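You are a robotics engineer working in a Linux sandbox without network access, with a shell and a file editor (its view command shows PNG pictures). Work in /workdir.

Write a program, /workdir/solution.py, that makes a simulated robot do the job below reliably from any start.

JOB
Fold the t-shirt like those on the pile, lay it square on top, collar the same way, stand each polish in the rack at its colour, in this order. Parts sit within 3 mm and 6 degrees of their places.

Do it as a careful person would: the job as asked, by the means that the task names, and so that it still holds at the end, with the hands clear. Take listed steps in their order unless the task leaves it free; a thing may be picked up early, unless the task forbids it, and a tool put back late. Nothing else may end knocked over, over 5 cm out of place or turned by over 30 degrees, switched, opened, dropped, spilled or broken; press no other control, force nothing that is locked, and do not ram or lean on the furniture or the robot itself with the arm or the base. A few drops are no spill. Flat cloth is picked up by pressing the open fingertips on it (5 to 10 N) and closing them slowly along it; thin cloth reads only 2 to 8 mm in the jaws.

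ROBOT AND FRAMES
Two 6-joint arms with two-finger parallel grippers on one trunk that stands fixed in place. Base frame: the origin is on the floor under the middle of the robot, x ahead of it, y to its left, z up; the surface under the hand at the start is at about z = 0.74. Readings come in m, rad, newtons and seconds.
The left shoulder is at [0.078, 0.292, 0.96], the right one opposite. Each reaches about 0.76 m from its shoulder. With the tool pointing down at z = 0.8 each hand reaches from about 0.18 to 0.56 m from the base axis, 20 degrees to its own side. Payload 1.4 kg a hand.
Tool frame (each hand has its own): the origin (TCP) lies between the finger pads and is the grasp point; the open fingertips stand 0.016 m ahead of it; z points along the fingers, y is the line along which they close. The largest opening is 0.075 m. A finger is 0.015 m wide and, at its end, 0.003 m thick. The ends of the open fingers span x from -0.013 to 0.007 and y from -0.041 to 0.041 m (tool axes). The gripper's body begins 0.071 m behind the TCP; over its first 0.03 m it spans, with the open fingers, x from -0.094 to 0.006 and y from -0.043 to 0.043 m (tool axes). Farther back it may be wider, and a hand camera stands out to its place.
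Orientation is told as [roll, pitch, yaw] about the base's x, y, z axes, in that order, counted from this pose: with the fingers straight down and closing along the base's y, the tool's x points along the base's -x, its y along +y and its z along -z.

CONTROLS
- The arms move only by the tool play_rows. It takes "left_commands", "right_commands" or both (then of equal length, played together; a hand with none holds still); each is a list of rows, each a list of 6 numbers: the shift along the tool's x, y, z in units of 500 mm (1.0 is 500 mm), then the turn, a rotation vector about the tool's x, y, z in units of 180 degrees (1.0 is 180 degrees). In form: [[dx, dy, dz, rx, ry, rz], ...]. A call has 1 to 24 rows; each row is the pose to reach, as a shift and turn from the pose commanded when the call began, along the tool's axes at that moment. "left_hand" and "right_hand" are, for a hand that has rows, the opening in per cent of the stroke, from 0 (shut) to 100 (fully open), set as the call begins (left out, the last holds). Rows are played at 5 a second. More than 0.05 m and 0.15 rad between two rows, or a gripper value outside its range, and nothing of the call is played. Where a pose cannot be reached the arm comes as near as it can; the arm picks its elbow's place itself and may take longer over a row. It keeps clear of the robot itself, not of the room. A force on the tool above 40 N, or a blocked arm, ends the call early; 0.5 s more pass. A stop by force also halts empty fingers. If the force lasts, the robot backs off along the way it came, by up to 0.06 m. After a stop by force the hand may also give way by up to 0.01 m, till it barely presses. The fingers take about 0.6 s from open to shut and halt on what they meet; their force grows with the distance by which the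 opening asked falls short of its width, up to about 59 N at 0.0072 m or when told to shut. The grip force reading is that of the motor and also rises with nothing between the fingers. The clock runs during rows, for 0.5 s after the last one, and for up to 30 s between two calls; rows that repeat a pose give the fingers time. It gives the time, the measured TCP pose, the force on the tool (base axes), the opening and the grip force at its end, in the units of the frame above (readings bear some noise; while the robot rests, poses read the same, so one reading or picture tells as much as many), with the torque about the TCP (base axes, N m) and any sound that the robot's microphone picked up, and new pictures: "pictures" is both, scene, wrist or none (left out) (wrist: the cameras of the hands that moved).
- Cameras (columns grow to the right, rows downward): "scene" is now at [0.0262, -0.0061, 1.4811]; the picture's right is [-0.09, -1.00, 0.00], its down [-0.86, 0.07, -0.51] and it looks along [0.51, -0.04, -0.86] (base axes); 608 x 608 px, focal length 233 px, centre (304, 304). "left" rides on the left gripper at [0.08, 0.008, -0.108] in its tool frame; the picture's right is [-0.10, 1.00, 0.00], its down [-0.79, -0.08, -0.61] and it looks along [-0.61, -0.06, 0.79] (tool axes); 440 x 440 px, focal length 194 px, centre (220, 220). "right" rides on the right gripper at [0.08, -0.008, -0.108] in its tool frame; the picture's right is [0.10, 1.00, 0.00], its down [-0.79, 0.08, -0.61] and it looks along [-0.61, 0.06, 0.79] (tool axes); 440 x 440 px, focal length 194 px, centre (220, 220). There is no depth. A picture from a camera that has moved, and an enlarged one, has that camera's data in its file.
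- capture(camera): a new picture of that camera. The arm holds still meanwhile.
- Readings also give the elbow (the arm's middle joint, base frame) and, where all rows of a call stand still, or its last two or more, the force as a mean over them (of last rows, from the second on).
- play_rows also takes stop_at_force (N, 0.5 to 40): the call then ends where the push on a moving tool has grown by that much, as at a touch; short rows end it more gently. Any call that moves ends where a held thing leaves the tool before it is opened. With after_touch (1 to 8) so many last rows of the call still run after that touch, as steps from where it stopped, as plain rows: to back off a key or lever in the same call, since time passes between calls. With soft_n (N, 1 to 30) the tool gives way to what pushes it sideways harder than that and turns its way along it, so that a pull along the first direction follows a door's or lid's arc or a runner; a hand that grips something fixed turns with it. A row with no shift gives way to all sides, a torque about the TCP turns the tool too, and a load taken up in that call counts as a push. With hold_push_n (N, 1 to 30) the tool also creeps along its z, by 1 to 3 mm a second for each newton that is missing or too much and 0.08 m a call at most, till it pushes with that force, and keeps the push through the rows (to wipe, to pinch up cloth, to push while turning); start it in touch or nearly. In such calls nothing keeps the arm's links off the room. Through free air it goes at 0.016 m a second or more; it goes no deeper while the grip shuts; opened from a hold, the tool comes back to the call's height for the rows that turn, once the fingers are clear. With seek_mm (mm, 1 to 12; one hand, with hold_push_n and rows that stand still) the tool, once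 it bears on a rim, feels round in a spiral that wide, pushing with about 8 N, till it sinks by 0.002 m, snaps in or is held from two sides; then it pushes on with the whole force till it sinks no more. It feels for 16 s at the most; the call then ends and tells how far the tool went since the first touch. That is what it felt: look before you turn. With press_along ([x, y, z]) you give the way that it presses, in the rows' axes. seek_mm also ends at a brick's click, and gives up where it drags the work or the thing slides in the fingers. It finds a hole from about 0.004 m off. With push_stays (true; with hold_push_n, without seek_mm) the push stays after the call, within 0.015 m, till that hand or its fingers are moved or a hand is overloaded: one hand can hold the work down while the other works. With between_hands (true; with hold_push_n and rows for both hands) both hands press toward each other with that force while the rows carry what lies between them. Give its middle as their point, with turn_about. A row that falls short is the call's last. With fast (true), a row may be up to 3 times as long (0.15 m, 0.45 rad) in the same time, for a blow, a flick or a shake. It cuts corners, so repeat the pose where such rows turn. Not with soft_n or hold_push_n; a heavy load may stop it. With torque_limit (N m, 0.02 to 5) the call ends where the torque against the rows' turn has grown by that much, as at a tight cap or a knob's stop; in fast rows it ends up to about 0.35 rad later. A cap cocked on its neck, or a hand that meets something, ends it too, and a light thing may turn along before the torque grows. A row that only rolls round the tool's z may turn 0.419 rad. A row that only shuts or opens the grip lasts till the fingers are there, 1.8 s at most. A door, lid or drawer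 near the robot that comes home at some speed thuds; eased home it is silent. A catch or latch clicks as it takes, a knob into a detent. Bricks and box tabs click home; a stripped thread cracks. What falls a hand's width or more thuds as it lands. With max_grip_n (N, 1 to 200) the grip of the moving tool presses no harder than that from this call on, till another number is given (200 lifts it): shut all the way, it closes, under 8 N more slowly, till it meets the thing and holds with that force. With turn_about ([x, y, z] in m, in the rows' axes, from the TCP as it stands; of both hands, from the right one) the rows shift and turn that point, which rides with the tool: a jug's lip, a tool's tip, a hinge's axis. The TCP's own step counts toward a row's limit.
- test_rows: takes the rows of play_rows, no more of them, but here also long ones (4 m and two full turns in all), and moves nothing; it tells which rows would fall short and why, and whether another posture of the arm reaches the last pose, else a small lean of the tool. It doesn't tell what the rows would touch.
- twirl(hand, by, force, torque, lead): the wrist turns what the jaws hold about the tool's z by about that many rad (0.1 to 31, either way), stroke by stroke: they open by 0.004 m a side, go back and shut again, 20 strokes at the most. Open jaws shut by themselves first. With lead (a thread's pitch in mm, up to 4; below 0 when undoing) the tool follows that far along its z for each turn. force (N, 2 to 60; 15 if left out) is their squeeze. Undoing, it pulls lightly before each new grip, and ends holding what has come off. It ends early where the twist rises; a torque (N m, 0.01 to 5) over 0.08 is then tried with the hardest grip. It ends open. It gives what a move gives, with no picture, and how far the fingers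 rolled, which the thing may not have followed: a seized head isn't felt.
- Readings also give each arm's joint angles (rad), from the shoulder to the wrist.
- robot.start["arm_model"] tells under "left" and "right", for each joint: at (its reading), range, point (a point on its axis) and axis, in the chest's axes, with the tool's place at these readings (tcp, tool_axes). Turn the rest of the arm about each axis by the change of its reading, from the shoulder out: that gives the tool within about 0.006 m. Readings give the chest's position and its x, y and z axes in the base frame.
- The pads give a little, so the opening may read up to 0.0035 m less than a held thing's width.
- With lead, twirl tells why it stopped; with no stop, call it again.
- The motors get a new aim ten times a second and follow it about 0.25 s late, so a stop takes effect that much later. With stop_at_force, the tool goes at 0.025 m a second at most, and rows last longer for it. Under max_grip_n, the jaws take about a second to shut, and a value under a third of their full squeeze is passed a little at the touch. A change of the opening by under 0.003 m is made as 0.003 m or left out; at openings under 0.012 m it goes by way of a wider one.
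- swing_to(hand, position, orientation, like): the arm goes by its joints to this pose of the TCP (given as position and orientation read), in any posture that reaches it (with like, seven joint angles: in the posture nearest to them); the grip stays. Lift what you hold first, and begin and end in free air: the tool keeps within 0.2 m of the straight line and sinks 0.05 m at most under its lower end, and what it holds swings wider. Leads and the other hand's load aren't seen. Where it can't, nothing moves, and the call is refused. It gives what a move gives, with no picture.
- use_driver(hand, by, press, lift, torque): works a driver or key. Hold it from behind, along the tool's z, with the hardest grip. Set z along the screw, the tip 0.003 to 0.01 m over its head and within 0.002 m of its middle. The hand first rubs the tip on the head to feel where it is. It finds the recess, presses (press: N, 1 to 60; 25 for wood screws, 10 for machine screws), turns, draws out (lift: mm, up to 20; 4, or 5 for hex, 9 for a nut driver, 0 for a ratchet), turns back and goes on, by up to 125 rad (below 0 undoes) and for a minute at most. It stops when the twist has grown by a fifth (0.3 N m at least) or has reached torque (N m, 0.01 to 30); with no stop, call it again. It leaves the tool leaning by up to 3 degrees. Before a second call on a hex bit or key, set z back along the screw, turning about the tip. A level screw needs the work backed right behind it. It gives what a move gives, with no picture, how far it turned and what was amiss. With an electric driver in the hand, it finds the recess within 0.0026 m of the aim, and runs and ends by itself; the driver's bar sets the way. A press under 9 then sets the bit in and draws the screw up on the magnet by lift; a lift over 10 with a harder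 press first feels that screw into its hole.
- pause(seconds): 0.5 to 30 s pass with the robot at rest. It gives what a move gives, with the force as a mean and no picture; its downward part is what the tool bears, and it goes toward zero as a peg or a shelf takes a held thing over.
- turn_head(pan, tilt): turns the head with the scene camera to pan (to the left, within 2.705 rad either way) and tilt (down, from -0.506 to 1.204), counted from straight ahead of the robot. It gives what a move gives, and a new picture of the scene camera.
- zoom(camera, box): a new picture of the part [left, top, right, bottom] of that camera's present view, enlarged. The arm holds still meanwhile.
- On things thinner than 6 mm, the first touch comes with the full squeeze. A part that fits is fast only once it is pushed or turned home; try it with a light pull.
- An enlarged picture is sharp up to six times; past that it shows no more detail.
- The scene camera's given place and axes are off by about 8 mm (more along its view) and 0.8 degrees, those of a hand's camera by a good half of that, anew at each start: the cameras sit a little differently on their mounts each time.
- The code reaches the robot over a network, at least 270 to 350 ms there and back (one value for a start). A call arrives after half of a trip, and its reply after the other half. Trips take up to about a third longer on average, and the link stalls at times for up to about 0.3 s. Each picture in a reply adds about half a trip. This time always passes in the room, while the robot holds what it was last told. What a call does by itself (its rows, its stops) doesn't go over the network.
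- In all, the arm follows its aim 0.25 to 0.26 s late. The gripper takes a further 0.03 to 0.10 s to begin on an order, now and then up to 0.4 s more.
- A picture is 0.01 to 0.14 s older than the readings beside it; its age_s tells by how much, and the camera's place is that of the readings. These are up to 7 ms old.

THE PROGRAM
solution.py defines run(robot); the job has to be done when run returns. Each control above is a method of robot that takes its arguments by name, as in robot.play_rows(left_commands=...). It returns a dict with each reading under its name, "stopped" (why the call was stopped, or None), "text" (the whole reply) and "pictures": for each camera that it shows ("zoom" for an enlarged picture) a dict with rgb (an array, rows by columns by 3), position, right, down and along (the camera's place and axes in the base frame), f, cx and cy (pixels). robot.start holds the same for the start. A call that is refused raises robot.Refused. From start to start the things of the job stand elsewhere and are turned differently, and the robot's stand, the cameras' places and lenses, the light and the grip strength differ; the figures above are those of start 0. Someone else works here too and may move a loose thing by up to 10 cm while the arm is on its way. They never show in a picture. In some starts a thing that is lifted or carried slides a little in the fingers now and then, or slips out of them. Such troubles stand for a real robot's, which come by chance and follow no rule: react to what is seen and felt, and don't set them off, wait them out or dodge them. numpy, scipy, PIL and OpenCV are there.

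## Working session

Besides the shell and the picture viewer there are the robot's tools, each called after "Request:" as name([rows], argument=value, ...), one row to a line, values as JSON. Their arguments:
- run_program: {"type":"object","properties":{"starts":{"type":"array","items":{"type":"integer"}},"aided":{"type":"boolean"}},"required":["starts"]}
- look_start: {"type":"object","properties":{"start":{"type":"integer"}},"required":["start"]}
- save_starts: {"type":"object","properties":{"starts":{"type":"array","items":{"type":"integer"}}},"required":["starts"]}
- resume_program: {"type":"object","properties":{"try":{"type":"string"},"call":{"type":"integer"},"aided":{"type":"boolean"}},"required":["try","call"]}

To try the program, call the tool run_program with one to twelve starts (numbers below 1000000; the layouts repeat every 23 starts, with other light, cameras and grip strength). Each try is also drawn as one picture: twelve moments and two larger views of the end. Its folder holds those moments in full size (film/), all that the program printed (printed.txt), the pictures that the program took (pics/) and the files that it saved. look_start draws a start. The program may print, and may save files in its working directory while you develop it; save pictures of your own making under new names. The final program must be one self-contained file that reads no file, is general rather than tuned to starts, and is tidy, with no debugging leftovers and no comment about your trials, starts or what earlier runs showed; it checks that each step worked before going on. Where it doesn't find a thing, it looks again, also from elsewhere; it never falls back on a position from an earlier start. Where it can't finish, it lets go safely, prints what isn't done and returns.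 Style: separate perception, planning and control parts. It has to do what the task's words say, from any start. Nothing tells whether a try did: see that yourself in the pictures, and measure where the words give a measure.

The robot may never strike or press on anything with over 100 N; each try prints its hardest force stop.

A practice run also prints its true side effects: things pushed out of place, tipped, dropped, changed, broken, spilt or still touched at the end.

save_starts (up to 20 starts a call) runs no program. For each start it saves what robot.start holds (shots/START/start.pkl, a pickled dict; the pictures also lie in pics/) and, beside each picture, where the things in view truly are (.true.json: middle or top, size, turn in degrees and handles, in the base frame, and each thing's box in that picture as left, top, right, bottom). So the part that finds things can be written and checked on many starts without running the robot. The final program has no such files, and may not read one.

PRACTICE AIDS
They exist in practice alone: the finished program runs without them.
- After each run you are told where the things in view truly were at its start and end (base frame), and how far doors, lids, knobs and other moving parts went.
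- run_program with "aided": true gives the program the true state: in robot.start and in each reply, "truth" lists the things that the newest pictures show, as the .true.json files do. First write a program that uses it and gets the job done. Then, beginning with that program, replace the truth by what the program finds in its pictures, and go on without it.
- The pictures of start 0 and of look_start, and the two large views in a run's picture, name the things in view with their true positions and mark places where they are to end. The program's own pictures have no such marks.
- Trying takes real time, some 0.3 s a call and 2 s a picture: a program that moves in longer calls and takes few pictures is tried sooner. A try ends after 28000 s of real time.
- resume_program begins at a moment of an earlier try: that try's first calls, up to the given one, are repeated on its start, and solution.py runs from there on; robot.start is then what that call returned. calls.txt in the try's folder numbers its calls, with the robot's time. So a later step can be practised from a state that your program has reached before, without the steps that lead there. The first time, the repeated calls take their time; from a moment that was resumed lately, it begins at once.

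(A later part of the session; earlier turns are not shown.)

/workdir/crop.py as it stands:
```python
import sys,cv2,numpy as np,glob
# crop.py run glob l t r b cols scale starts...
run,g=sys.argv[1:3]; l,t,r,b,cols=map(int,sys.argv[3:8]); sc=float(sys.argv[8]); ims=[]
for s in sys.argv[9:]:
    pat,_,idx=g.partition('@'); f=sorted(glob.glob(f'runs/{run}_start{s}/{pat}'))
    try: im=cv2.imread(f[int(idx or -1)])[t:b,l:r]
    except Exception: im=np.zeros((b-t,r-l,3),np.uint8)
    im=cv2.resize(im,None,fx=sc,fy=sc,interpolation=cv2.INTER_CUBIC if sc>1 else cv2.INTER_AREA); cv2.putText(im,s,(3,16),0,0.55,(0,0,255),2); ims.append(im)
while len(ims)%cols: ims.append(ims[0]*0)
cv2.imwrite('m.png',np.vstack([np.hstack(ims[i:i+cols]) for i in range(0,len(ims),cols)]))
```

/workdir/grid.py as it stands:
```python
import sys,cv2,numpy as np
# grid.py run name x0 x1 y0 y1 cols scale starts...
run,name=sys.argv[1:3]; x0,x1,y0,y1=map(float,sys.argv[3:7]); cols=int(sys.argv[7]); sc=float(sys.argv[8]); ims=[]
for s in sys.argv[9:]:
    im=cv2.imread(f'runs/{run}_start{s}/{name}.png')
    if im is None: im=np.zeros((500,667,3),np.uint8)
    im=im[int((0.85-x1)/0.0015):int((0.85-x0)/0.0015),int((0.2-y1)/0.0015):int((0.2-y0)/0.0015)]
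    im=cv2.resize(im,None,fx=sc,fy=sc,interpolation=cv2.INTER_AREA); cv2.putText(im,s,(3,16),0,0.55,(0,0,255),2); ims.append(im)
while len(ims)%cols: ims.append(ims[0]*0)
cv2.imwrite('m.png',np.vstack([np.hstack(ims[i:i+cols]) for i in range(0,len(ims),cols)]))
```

View /workdir/m0.png

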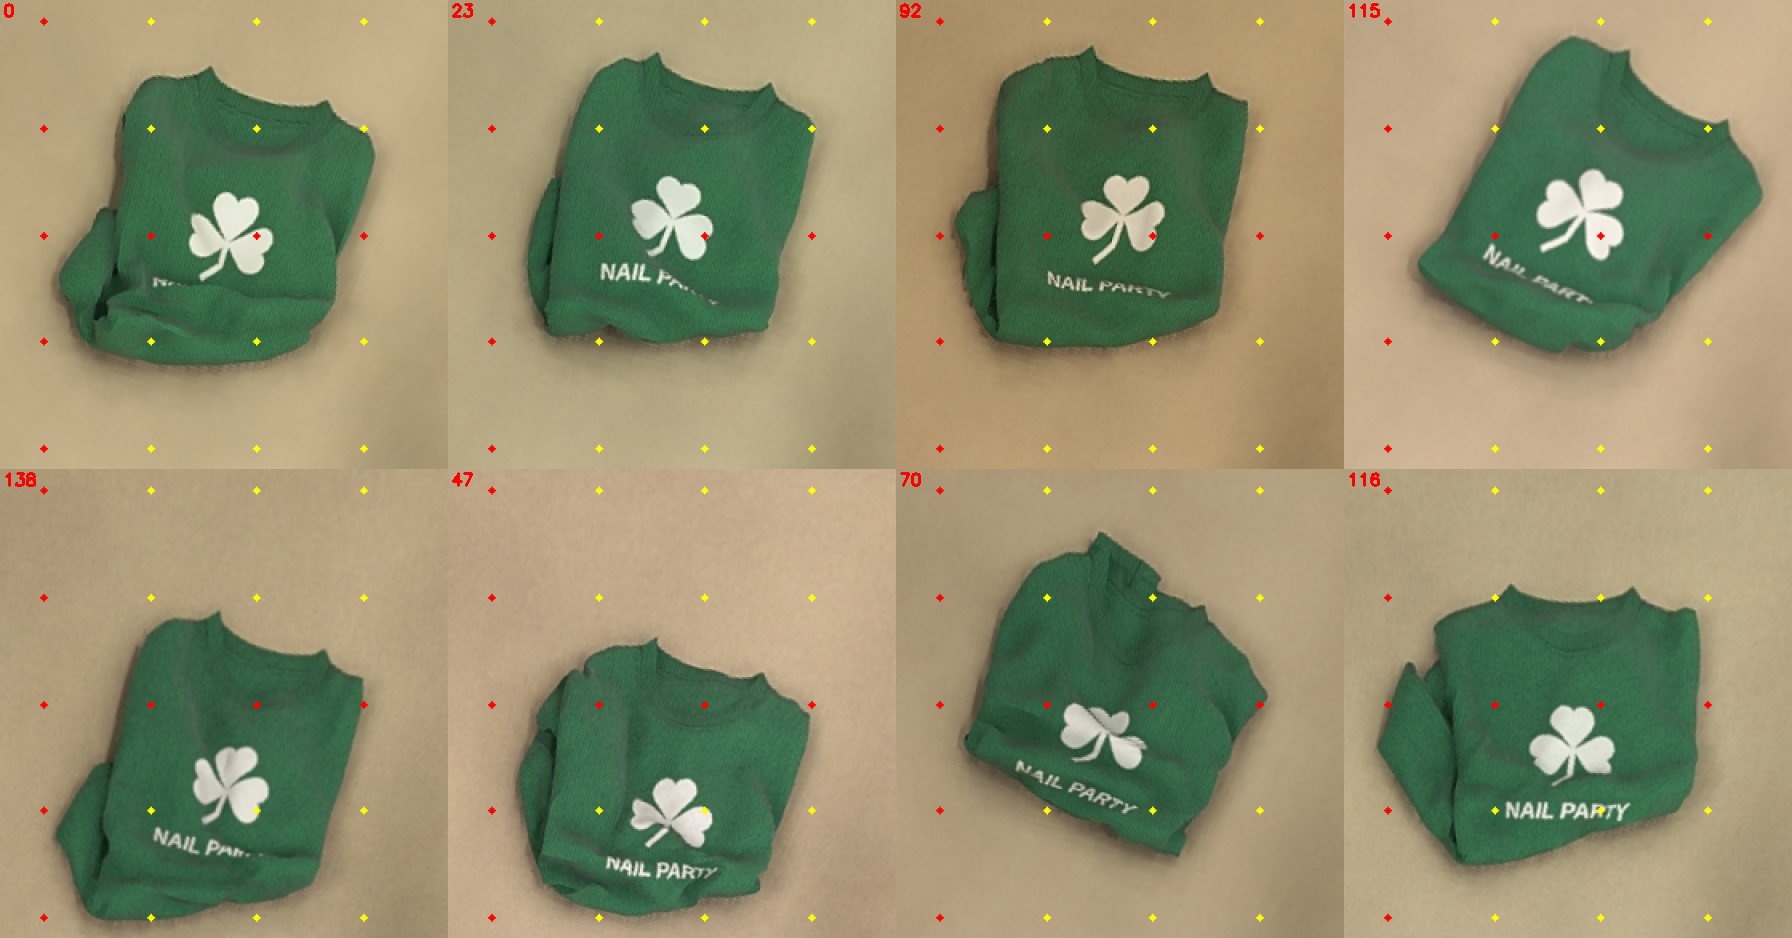

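View /workdir/m.png

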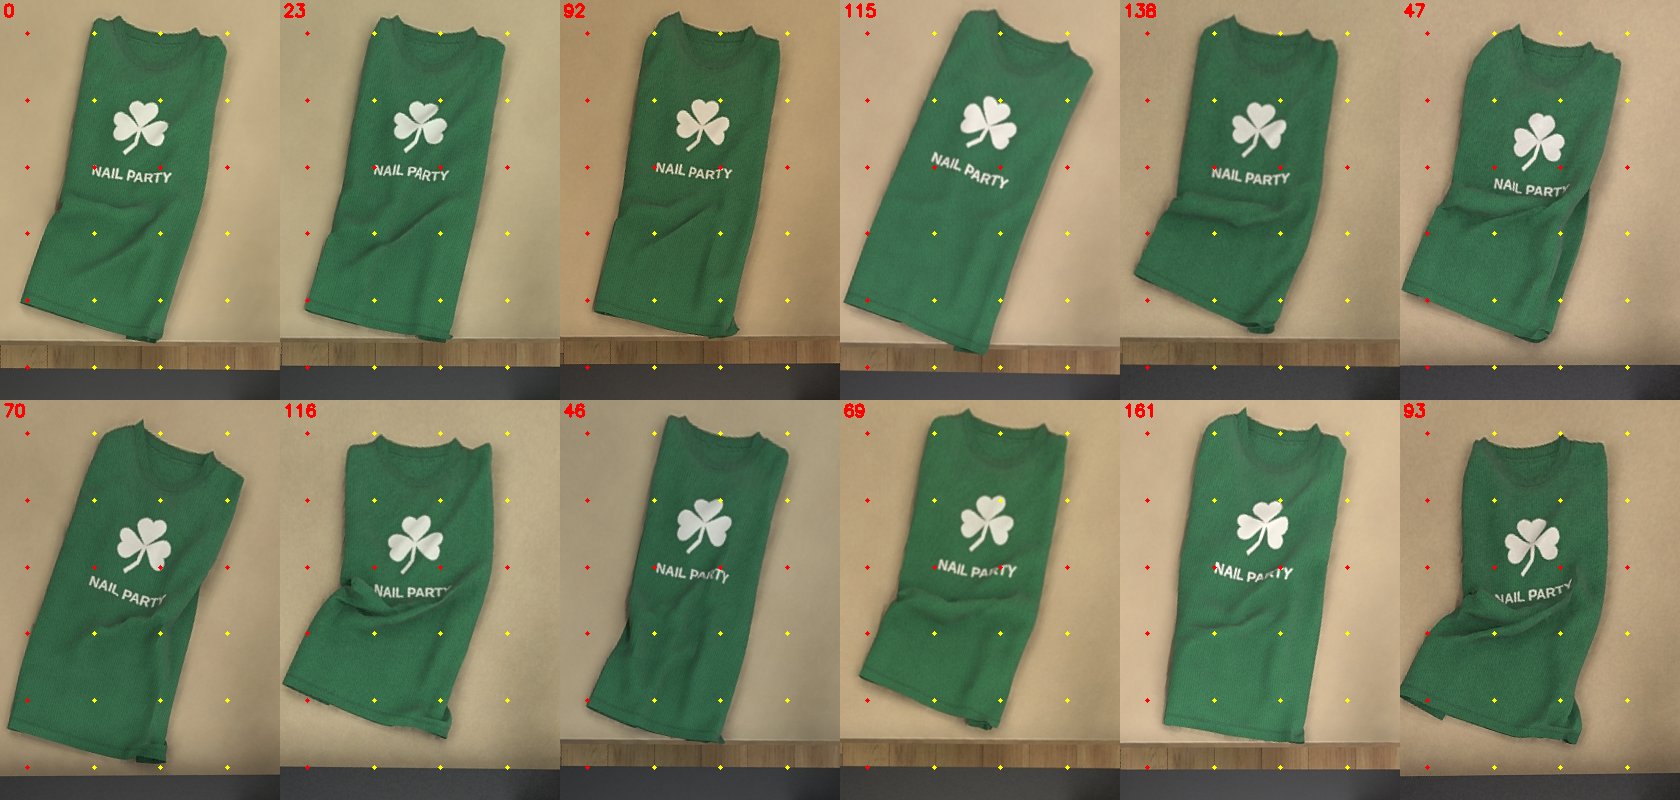

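```bash
cd /workdir; ls runs | tail -3; for s in 115 70 92 23; do grep truth runs/017_start$s/log.txt | sed -n 4,5p | cut -c1-260; done
```

```text
017_start70
017_start92
017_start93
   truth {'centre': [0.483, -0.161, 0.747], 'top_z': 0.763, 'own_corners': [[0.263, -0.043, 0.742], [0.22, -0.143, 0.736], [0.623, -0.162, 0.754], [0.567, -0.247, 0.741]], 'lies_open': 0.55, 'neck': [0.686, -0.236, 0.742]}
   truth {'centre': [0.499, -0.175, 0.756], 'top_z': 0.791, 'own_corners': [[0.548, -0.175, 0.744], [0.543, -0.224, 0.746], [0.565, -0.201, 0.745], [0.54, -0.199, 0.743]], 'lies_open': 0.32, 'neck': [0.622, -0.26, 0.742]}
   truth {'centre': [0.46, -0.15, 0.747], 'top_z': 0.77, 'own_corners': [[0.241, -0.036, 0.742], [0.205, -0.171, 0.742], [0.588, -0.156, 0.745], [0.547, -0.207, 0.741]], 'lies_open': 0.56, 'neck': [0.667, -0.215, 0.742]}
   truth {'centre': [0.484, -0.159, 0.756], 'top_z': 0.786, 'own_corners': [[0.623, -0.189, 0.75], [0.529, -0.243, 0.746], [0.536, -0.198, 0.758], [0.504, -0.175, 0.748]], 'lies_open': 0.28, 'neck': [0.594, -0.188, 0.751]}
   truth {'centre': [0.484, -0.158, 0.747], 'top_z': 0.765, 'own_corners': [[0.253, -0.079, 0.742], [0.228, -0.192, 0.741], [0.618, -0.129, 0.752], [0.596, -0.225, 0.741]], 'lies_open': 0.53, 'neck': [0.697, -0.188, 0.742]}
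   truth {'centre': [0.502, -0.149, 0.754], 'top_z': 0.785, 'own_corners': [[0.546, -0.068, 0.744], [0.589, -0.186, 0.741], [0.547, -0.153, 0.749], [0.571, -0.153, 0.75]], 'lies_open': 0.35, 'neck': [0.648, -0.195, 0.742]}
   truth {'centre': [0.482, -0.158, 0.747], 'top_z': 0.763, 'own_corners': [[0.252, -0.068, 0.742], [0.228, -0.176, 0.741], [0.612, -0.134, 0.748], [0.582, -0.234, 0.741]], 'lies_open': 0.53, 'neck': [0.694, -0.189, 0.742]}
   truth {'centre': [0.496, -0.158, 0.756], 'top_z': 0.794, 'own_corners': [[0.534, -0.098, 0.745], [0.598, -0.202, 0.753], [0.565, -0.155, 0.757], [0.546, -0.142, 0.746]], 'lies_open': 0.32, 'neck': [0.639, -0.206, 0.742]}
```

```bash
cd /workdir; python3 grid.py 017 b_packet 0.28 0.72 -0.38 0.04 4 1.6 46 161 69 93; cp m.png m0.png; python3 crop.py 017 'pics/*left.png' 0 0 440 440 6 0.7 0 23 92 115 138 47 46 161 69 93 70 116; cp m.png m1.png; python3 crop.py 017 'pics/*right.png@1' 0 0 440 440 6 0.7 0 23 92 115 138 47 46 161 69 93 70 116; python3 -c "
import cv2,numpy as np
cv2.imwrite('m.png',np.vstack([cv2.imread('m1.png'),cv2.imread('m.png')]))"
```

```text
(no output)
```

View /workdir/m0.png

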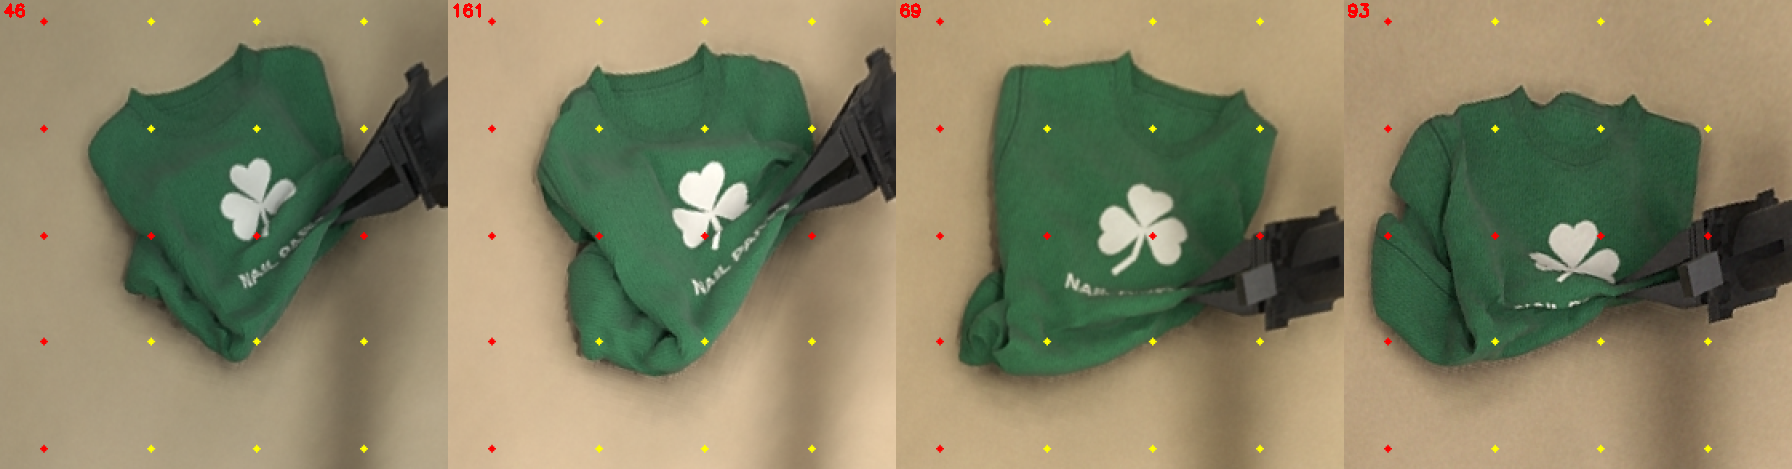

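View /workdir/m.png

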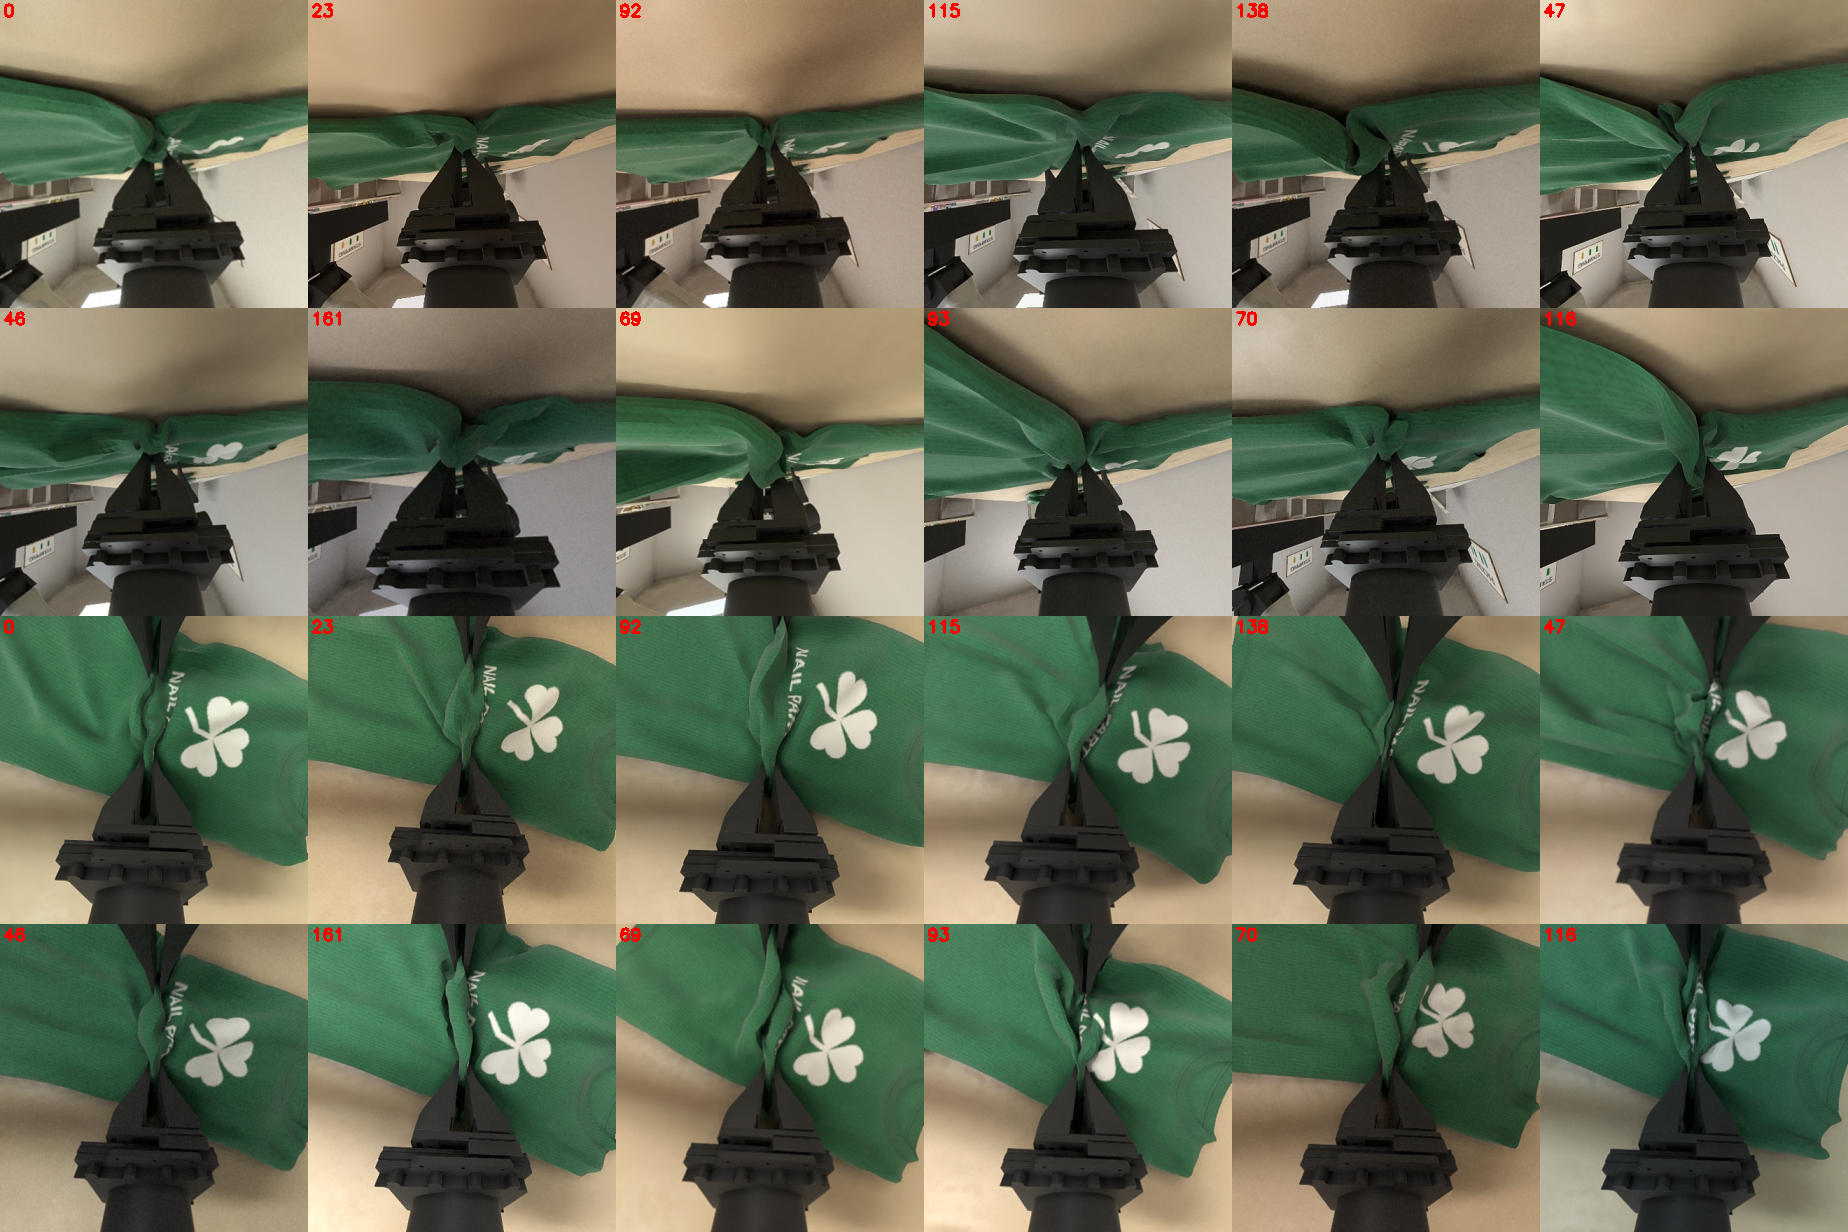

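```bash
cd /workdir && ls && cat lib1.py
```

```text
__pycache__
crop.py
e1.py
e2.py
e3.py
e4.py
e5.py
e6.py
f1.py
f2.py
f3.py
f4.py
fake.py
grid.py
keys.py
kin.py
lay.py
lib0.py
lib1.py
m.png
m0.png
m1.png
m_a_slid.png
m_a_strip.png
m_b_packet.png
m_b_staged.png
m_c_end.png
m_c_mid.png
m_d_nudge.png
mk.sh
mont.py
p1.py
pics
runs
shots
solution.py
start0
summ.py
surv.py
t1.py
t2.py
import numpy as np, pickle, time, cv2
from scipy.spatial.transform import Rotation as Rot
from scipy import ndimage as ndi
np.set_printoptions(precision=4,suppress=True,linewidth=200)
R0=np.diag([-1.,1,-1]); TZ=0.74; H=['left','right']; UP=np.array([0,0,1.])
_print=print
def print(*a):
    with open('log.txt','a') as f: _print(*a,file=f)
BASE={'left':np.array([0.06,0.3]),'right':np.array([0.06,-0.3])}
def rpy2R(o): return Rot.from_euler('xyz',o).as_matrix()@R0
def unit(a): return np.array([np.cos(np.radians(a)),np.sin(np.radians(a))])
def ang(v): return np.degrees(np.arctan2(v[1],v[0]))
def plane(side,p): return ang(np.asarray(p)[:2]-BASE[side])
def att(az,tilt,yaw=None):
    """tool tilted toward azimuth az; yaw = heading before the tilt"""
    if yaw is None: yaw=az
    return Rot.from_euler('ZYZ',[az,-tilt,yaw-az],degrees=True).as_matrix()@R0
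TIP=0.016
def params(side,p,R):
    x,z=R[:,0],R[:,2]
    K=np.asarray(p)-0.044*x-(0.166+TIP)*z
    d=K[:2]-BASE[side]; a=np.arctan2(d[1],d[0])
    er=np.array([np.cos(a),np.sin(a),0]); et=np.array([-np.sin(a),np.cos(a),0])
    lean=np.arctan2(z@er,-z[2]); q5=np.arcsin(np.clip(z@et,-1,1))
    ax=-(np.cos(lean)*er+np.sin(lean)*UP)
    return np.array([a,np.hypot(*d),K[2],lean,q5,np.arctan2(-np.cross(ax,x)@z,ax@x)])
def fromparams(side,u):
    a,r,kz,lean,q5,q6=u
    er=np.array([np.cos(a),np.sin(a),0]); et=np.array([-np.sin(a),np.cos(a),0])
    z0=np.sin(lean)*er-np.cos(lean)*UP; ax=-(np.cos(lean)*er+np.sin(lean)*UP)
    z=np.cos(q5)*z0+np.sin(q5)*et
    x=np.cos(q6)*ax-np.sin(q6)*np.cross(z,ax)
    return np.r_[BASE[side]+r*er[:2],kz]+0.044*x+(0.166+TIP)*z,np.stack([x,np.cross(z,x),z],1)
def joints(side,p,R):
    a,r,kz,lean,q5,q6=params(side,p,R)
    wr=r-0.074*np.sin(lean)-0.02; wz=kz+0.074*np.cos(lean)-0.96
    D=np.hypot(wr,wz); L1,L2=0.264,0.2523
    q1=np.arctan2(wr,wz)-np.arccos(np.clip((L1*L1+D*D-L2*L2)/(2*L1*D),-1,1))
    q3=1.8108-q1-np.arctan2(wz-L1*np.cos(q1),wr-L1*np.sin(q1))
    return D,a,q1,q3,np.pi-lean-q1-q3,q5,q6
def okpose(side,p,R,dmax=0.5):
    D,a,q1,q3,q4,q5,q6=joints(side,p,R)
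    return D<dmax and abs(q4)<1.4 and q3<2.9 and abs(q6)<2.0 and abs(q5)<1.4
def auto(side,p,yaw=None,az=None,lo=0,dmax=0.5):
    p=np.array(p,float)
    if az is None: az=plane(side,p)
    for t in np.arange(lo,100,1.0):
        R=att(az,t,yaw)
        if okpose(side,p,R,dmax): return p,R
    print('UNREACH',side,p,yaw); return p,att(az,75,yaw)
def proj(p,P):
    d=np.asarray(P,float)-p['position']; z=d@p['along']
    return np.stack([p['cx']+p['f']*(d@p['right'])/z,p['cy']+p['f']*(d@p['down'])/z],-1)
class Bot:
    """poses are those of the fingertips"""
    def __init__(s,robot):
        s.r=robot; s.last=robot.start; s.cmd={h:s.meas(h) for h in BASE}; s.off=np.zeros(2)
    def meas(s,h):
        R=rpy2R(s.last[h+'_orientation']); return np.array(s.last[h+'_position'])+TIP*R[:,2],R
    def log(s,tag,hs):
        r=s.last
        for h in hs:
            p,R=s.meas(h); cp,cR=s.cmd[h]
            print(f"{r['clock']:6.1f} {tag} {h[0]} p",p,'err',np.round(1000*(p-cp),1),'rot',np.round(Rot.from_matrix(R@cR.T).as_rotvec(degrees=True),1),'F',r[h+'_ft_force'],'gap',r[h+'_finger_gap'],r[h+'_finger_force'],r['stopped'] or '')
    def rows(s,poses,tag='',grip=None,**kw):
        a={}
        for h,L in poses.items():
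            p0,Q=s.cmd[h]
            a[h+'_commands']=[[float(v) for v in np.r_[Q.T@(p-TIP*R[:,2]-p0+TIP*Q[:,2])/0.5,Rot.from_matrix(Q.T@R).as_rotvec()/np.pi]] for p,R in L]
            if grip and h in grip: a[h+'_hand']=float(min(100,grip[h]/0.75))
        s.last=s.r.play_rows(**a,**kw)
        for h,L in poses.items(): s.cmd[h]=L[-1]
        s.log(tag,poses)
        std=('clock','left_','right_','chest','head pan','left joints allow','right joints allow','truth','pictures')
        extra=[l for l in s.last['text'].split('\n') if not l.startswith(std)]
        if extra: print('    TEXT',extra)
        s.short=bool(s.last['stopped']) or 'out of reach' in s.last['text']
        if s.short:
            for h in poses: s.cmd[h]=s.meas(h)
        return s.last
    def move(s,way,tag='',step=0.03,turn=0.13,grip=None,**kw):
        out={h:[] for h in way}; prev={h:s.cmd[h] for h in way}
        for k in range(len(next(iter(way.values())))):
            n=1; T={}
            for h in way:
                p,R=way[h][k]; p=np.array(p,float); R=prev[h][1] if R is None else R; T[h]=(p,R)
                n=max(n,int(np.ceil(np.linalg.norm(p-prev[h][0])/min(step,0.047))),int(np.ceil(Rot.from_matrix(R@prev[h][1].T).magnitude()/turn)))
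            for h in way:
                p,R=T[h]; rv=Rot.from_matrix(R@prev[h][1].T).as_rotvec()
                for i in range(1,n+1): out[h].append((prev[h][0]+(p-prev[h][0])*i/n,Rot.from_rotvec(rv*i/n).as_matrix()@prev[h][1]))
                prev[h]=(p,R)
        N=len(next(iter(out.values())))
        for i in range(0,N,24):
            k2=dict(kw)
            if i+24<N: k2.pop('pictures',None)
            r=s.rows({h:L[i:i+24] for h,L in out.items()},tag,grip if i==0 else None,**k2)
            if r['stopped'] and tag in('lay','lift') and min(s.cmd[h][0][2] for h in out)>0.85:
                import re; k=int(re.search(r'row (\d+)',r['stopped']).group(1))
                return s.move({h:L[i+k:] for h,L in out.items()},tag+'2',step,turn,**kw)
            if s.short: break
        return r
    def hold(s,hs,n,tag='hold',**kw): return s.rows({h:[s.cmd[h]]*n for h in hs},tag,**kw)
    def truth(s,name='green t-shirt'): return [t for t in s.last.get('truth',[]) if t['name']==name]
    def look(s,c=(0.46,-0.27,0.74),k=0.55):
        half=int(k*s.cam['f'])
        u,v=proj(s.cam,c); u=np.clip(u,half,608-half); v=np.clip(v,half,608-half)
        r=s.r.zoom(camera='scene',box=[int(u-half),int(v-half),int(u+half),int(v+half)]); s.seen=r.get('truth',[])
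        for t in s.seen:
            if t['name']=='green t-shirt': print('   truth',{k:v for k,v in t.items() if k not in('name','box','corners')})
        p=dict(r['pictures']['zoom']); p['position']=np.array(p['position'])+np.r_[s.off,0]
        return p
def path(b,goal,step=0.045):
    L={h:(params(h,*b.cmd[h]),params(h,np.array(p,float),R)) for h,(p,R) in goal.items()}
    for n in range(1,80):
        W={h:[fromparams(h,u0+(u1-u0)*i/n) for i in range(n+1)] for h,(u0,u1) in L.items()}
        if all(np.linalg.norm(w[i+1][0]-w[i][0])<step and Rot.from_matrix(w[i+1][1]@w[i][1].T).magnitude()<0.14 for w in W.values() for i in range(n)): break
    return {h:w[1:] for h,w in W.items()}
def travel(b,goal,tag='travel',step=0.045,then=None,**kw):
    W=path(b,goal,step)
    if then: W={h:W[h]+then[h] for h in W}
    return b.move(W,tag,step=0.047,turn=0.145,**kw)
def topview(p,x0=0.1,x1=0.85,y0=-0.8,y1=0.2,res=0.0015,z=0.745):
    X,Y=np.meshgrid(np.arange(x1,x0,-res),np.arange(y1,y0,-res),indexing='ij')
    uv=proj(p,np.stack([X,Y,X*0+z],-1)).astype(np.float32)
    return cv2.remap(p['rgb'],uv[...,0],uv[...,1],cv2.INTER_LINEAR),X,Y
def green(im):
    f=im.astype(np.float32)
    return (f[...,1]-f[...,0]>0.09*f.sum(-1)+2)&(f[...,1]>f[...,2]+2)
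def blob(p,near,z):
    im,X,Y=topview(p,z=z); m=ndi.binary_opening(ndi.binary_fill_holes(green(im)),iterations=2)
    lab,n=ndi.label(m); best=None
    for i in range(1,n+1):
        k=lab==i
        if k.sum()<3000: continue
        P=np.c_[X[k],Y[k]]; d=np.linalg.norm(P.mean(0)-near)
        if best is None or d<best[0]: best=(d,P)
    return best[1]
def snap(b,name,z=0.745):
    p=b.look(); im=topview(p,z=z)[0]
    for x in np.arange(0.1,0.81,0.1):
        for y in np.arange(-0.8,0.21,0.1): cv2.circle(im,(int((0.2-y)/0.0015),int((0.85-x)/0.0015)),2,(255,0,0) if abs(y)<1e-6 or abs(x-0.5)<1e-6 else (255,255,0),-1)
    cv2.imwrite(name+'.png',im[...,::-1]); return p
def rect(P,guess):
    (cx,cy),(w,l),a=cv2.minAreaRect((P*1000).astype(np.float32))
    a=guess+(a-guess+45)%90-45
    u,n=unit(a),unit(a+90); s=P@u; o=P@n
    return a,u,n,s,o
def variant(robot,starts):
    for i,s in enumerate(starts):
        if abs(robot.start['left_position'][0]-KEYS[s][0])+abs(robot.start['left_position'][1]-KEYS[s][1])<0.002: return i
    return 0
def rsz(b,hs):
    for h in hs: b.cmd[h]=(b.meas(h)[0]-[0,0,0.002],b.cmd[h][1])
def squeeze(b,h,force=6,rows=6,pics=None):
    R=b.cmd[h][1]; z=R[:,2]; t=np.hypot(z[0],z[1])
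    d=-UP-0.75*np.r_[z[:2],0]; d=[float(v) for v in R.T@d/np.linalg.norm(d)]
    b.hold([h],rows,'press',hold_push_n=force,press_along=d)
    b.hold([h],1,'pinch',hold_push_n=force,press_along=d,grip={h:0},**({'pictures':pics} if pics else {}))
    return R@np.array(d)
```

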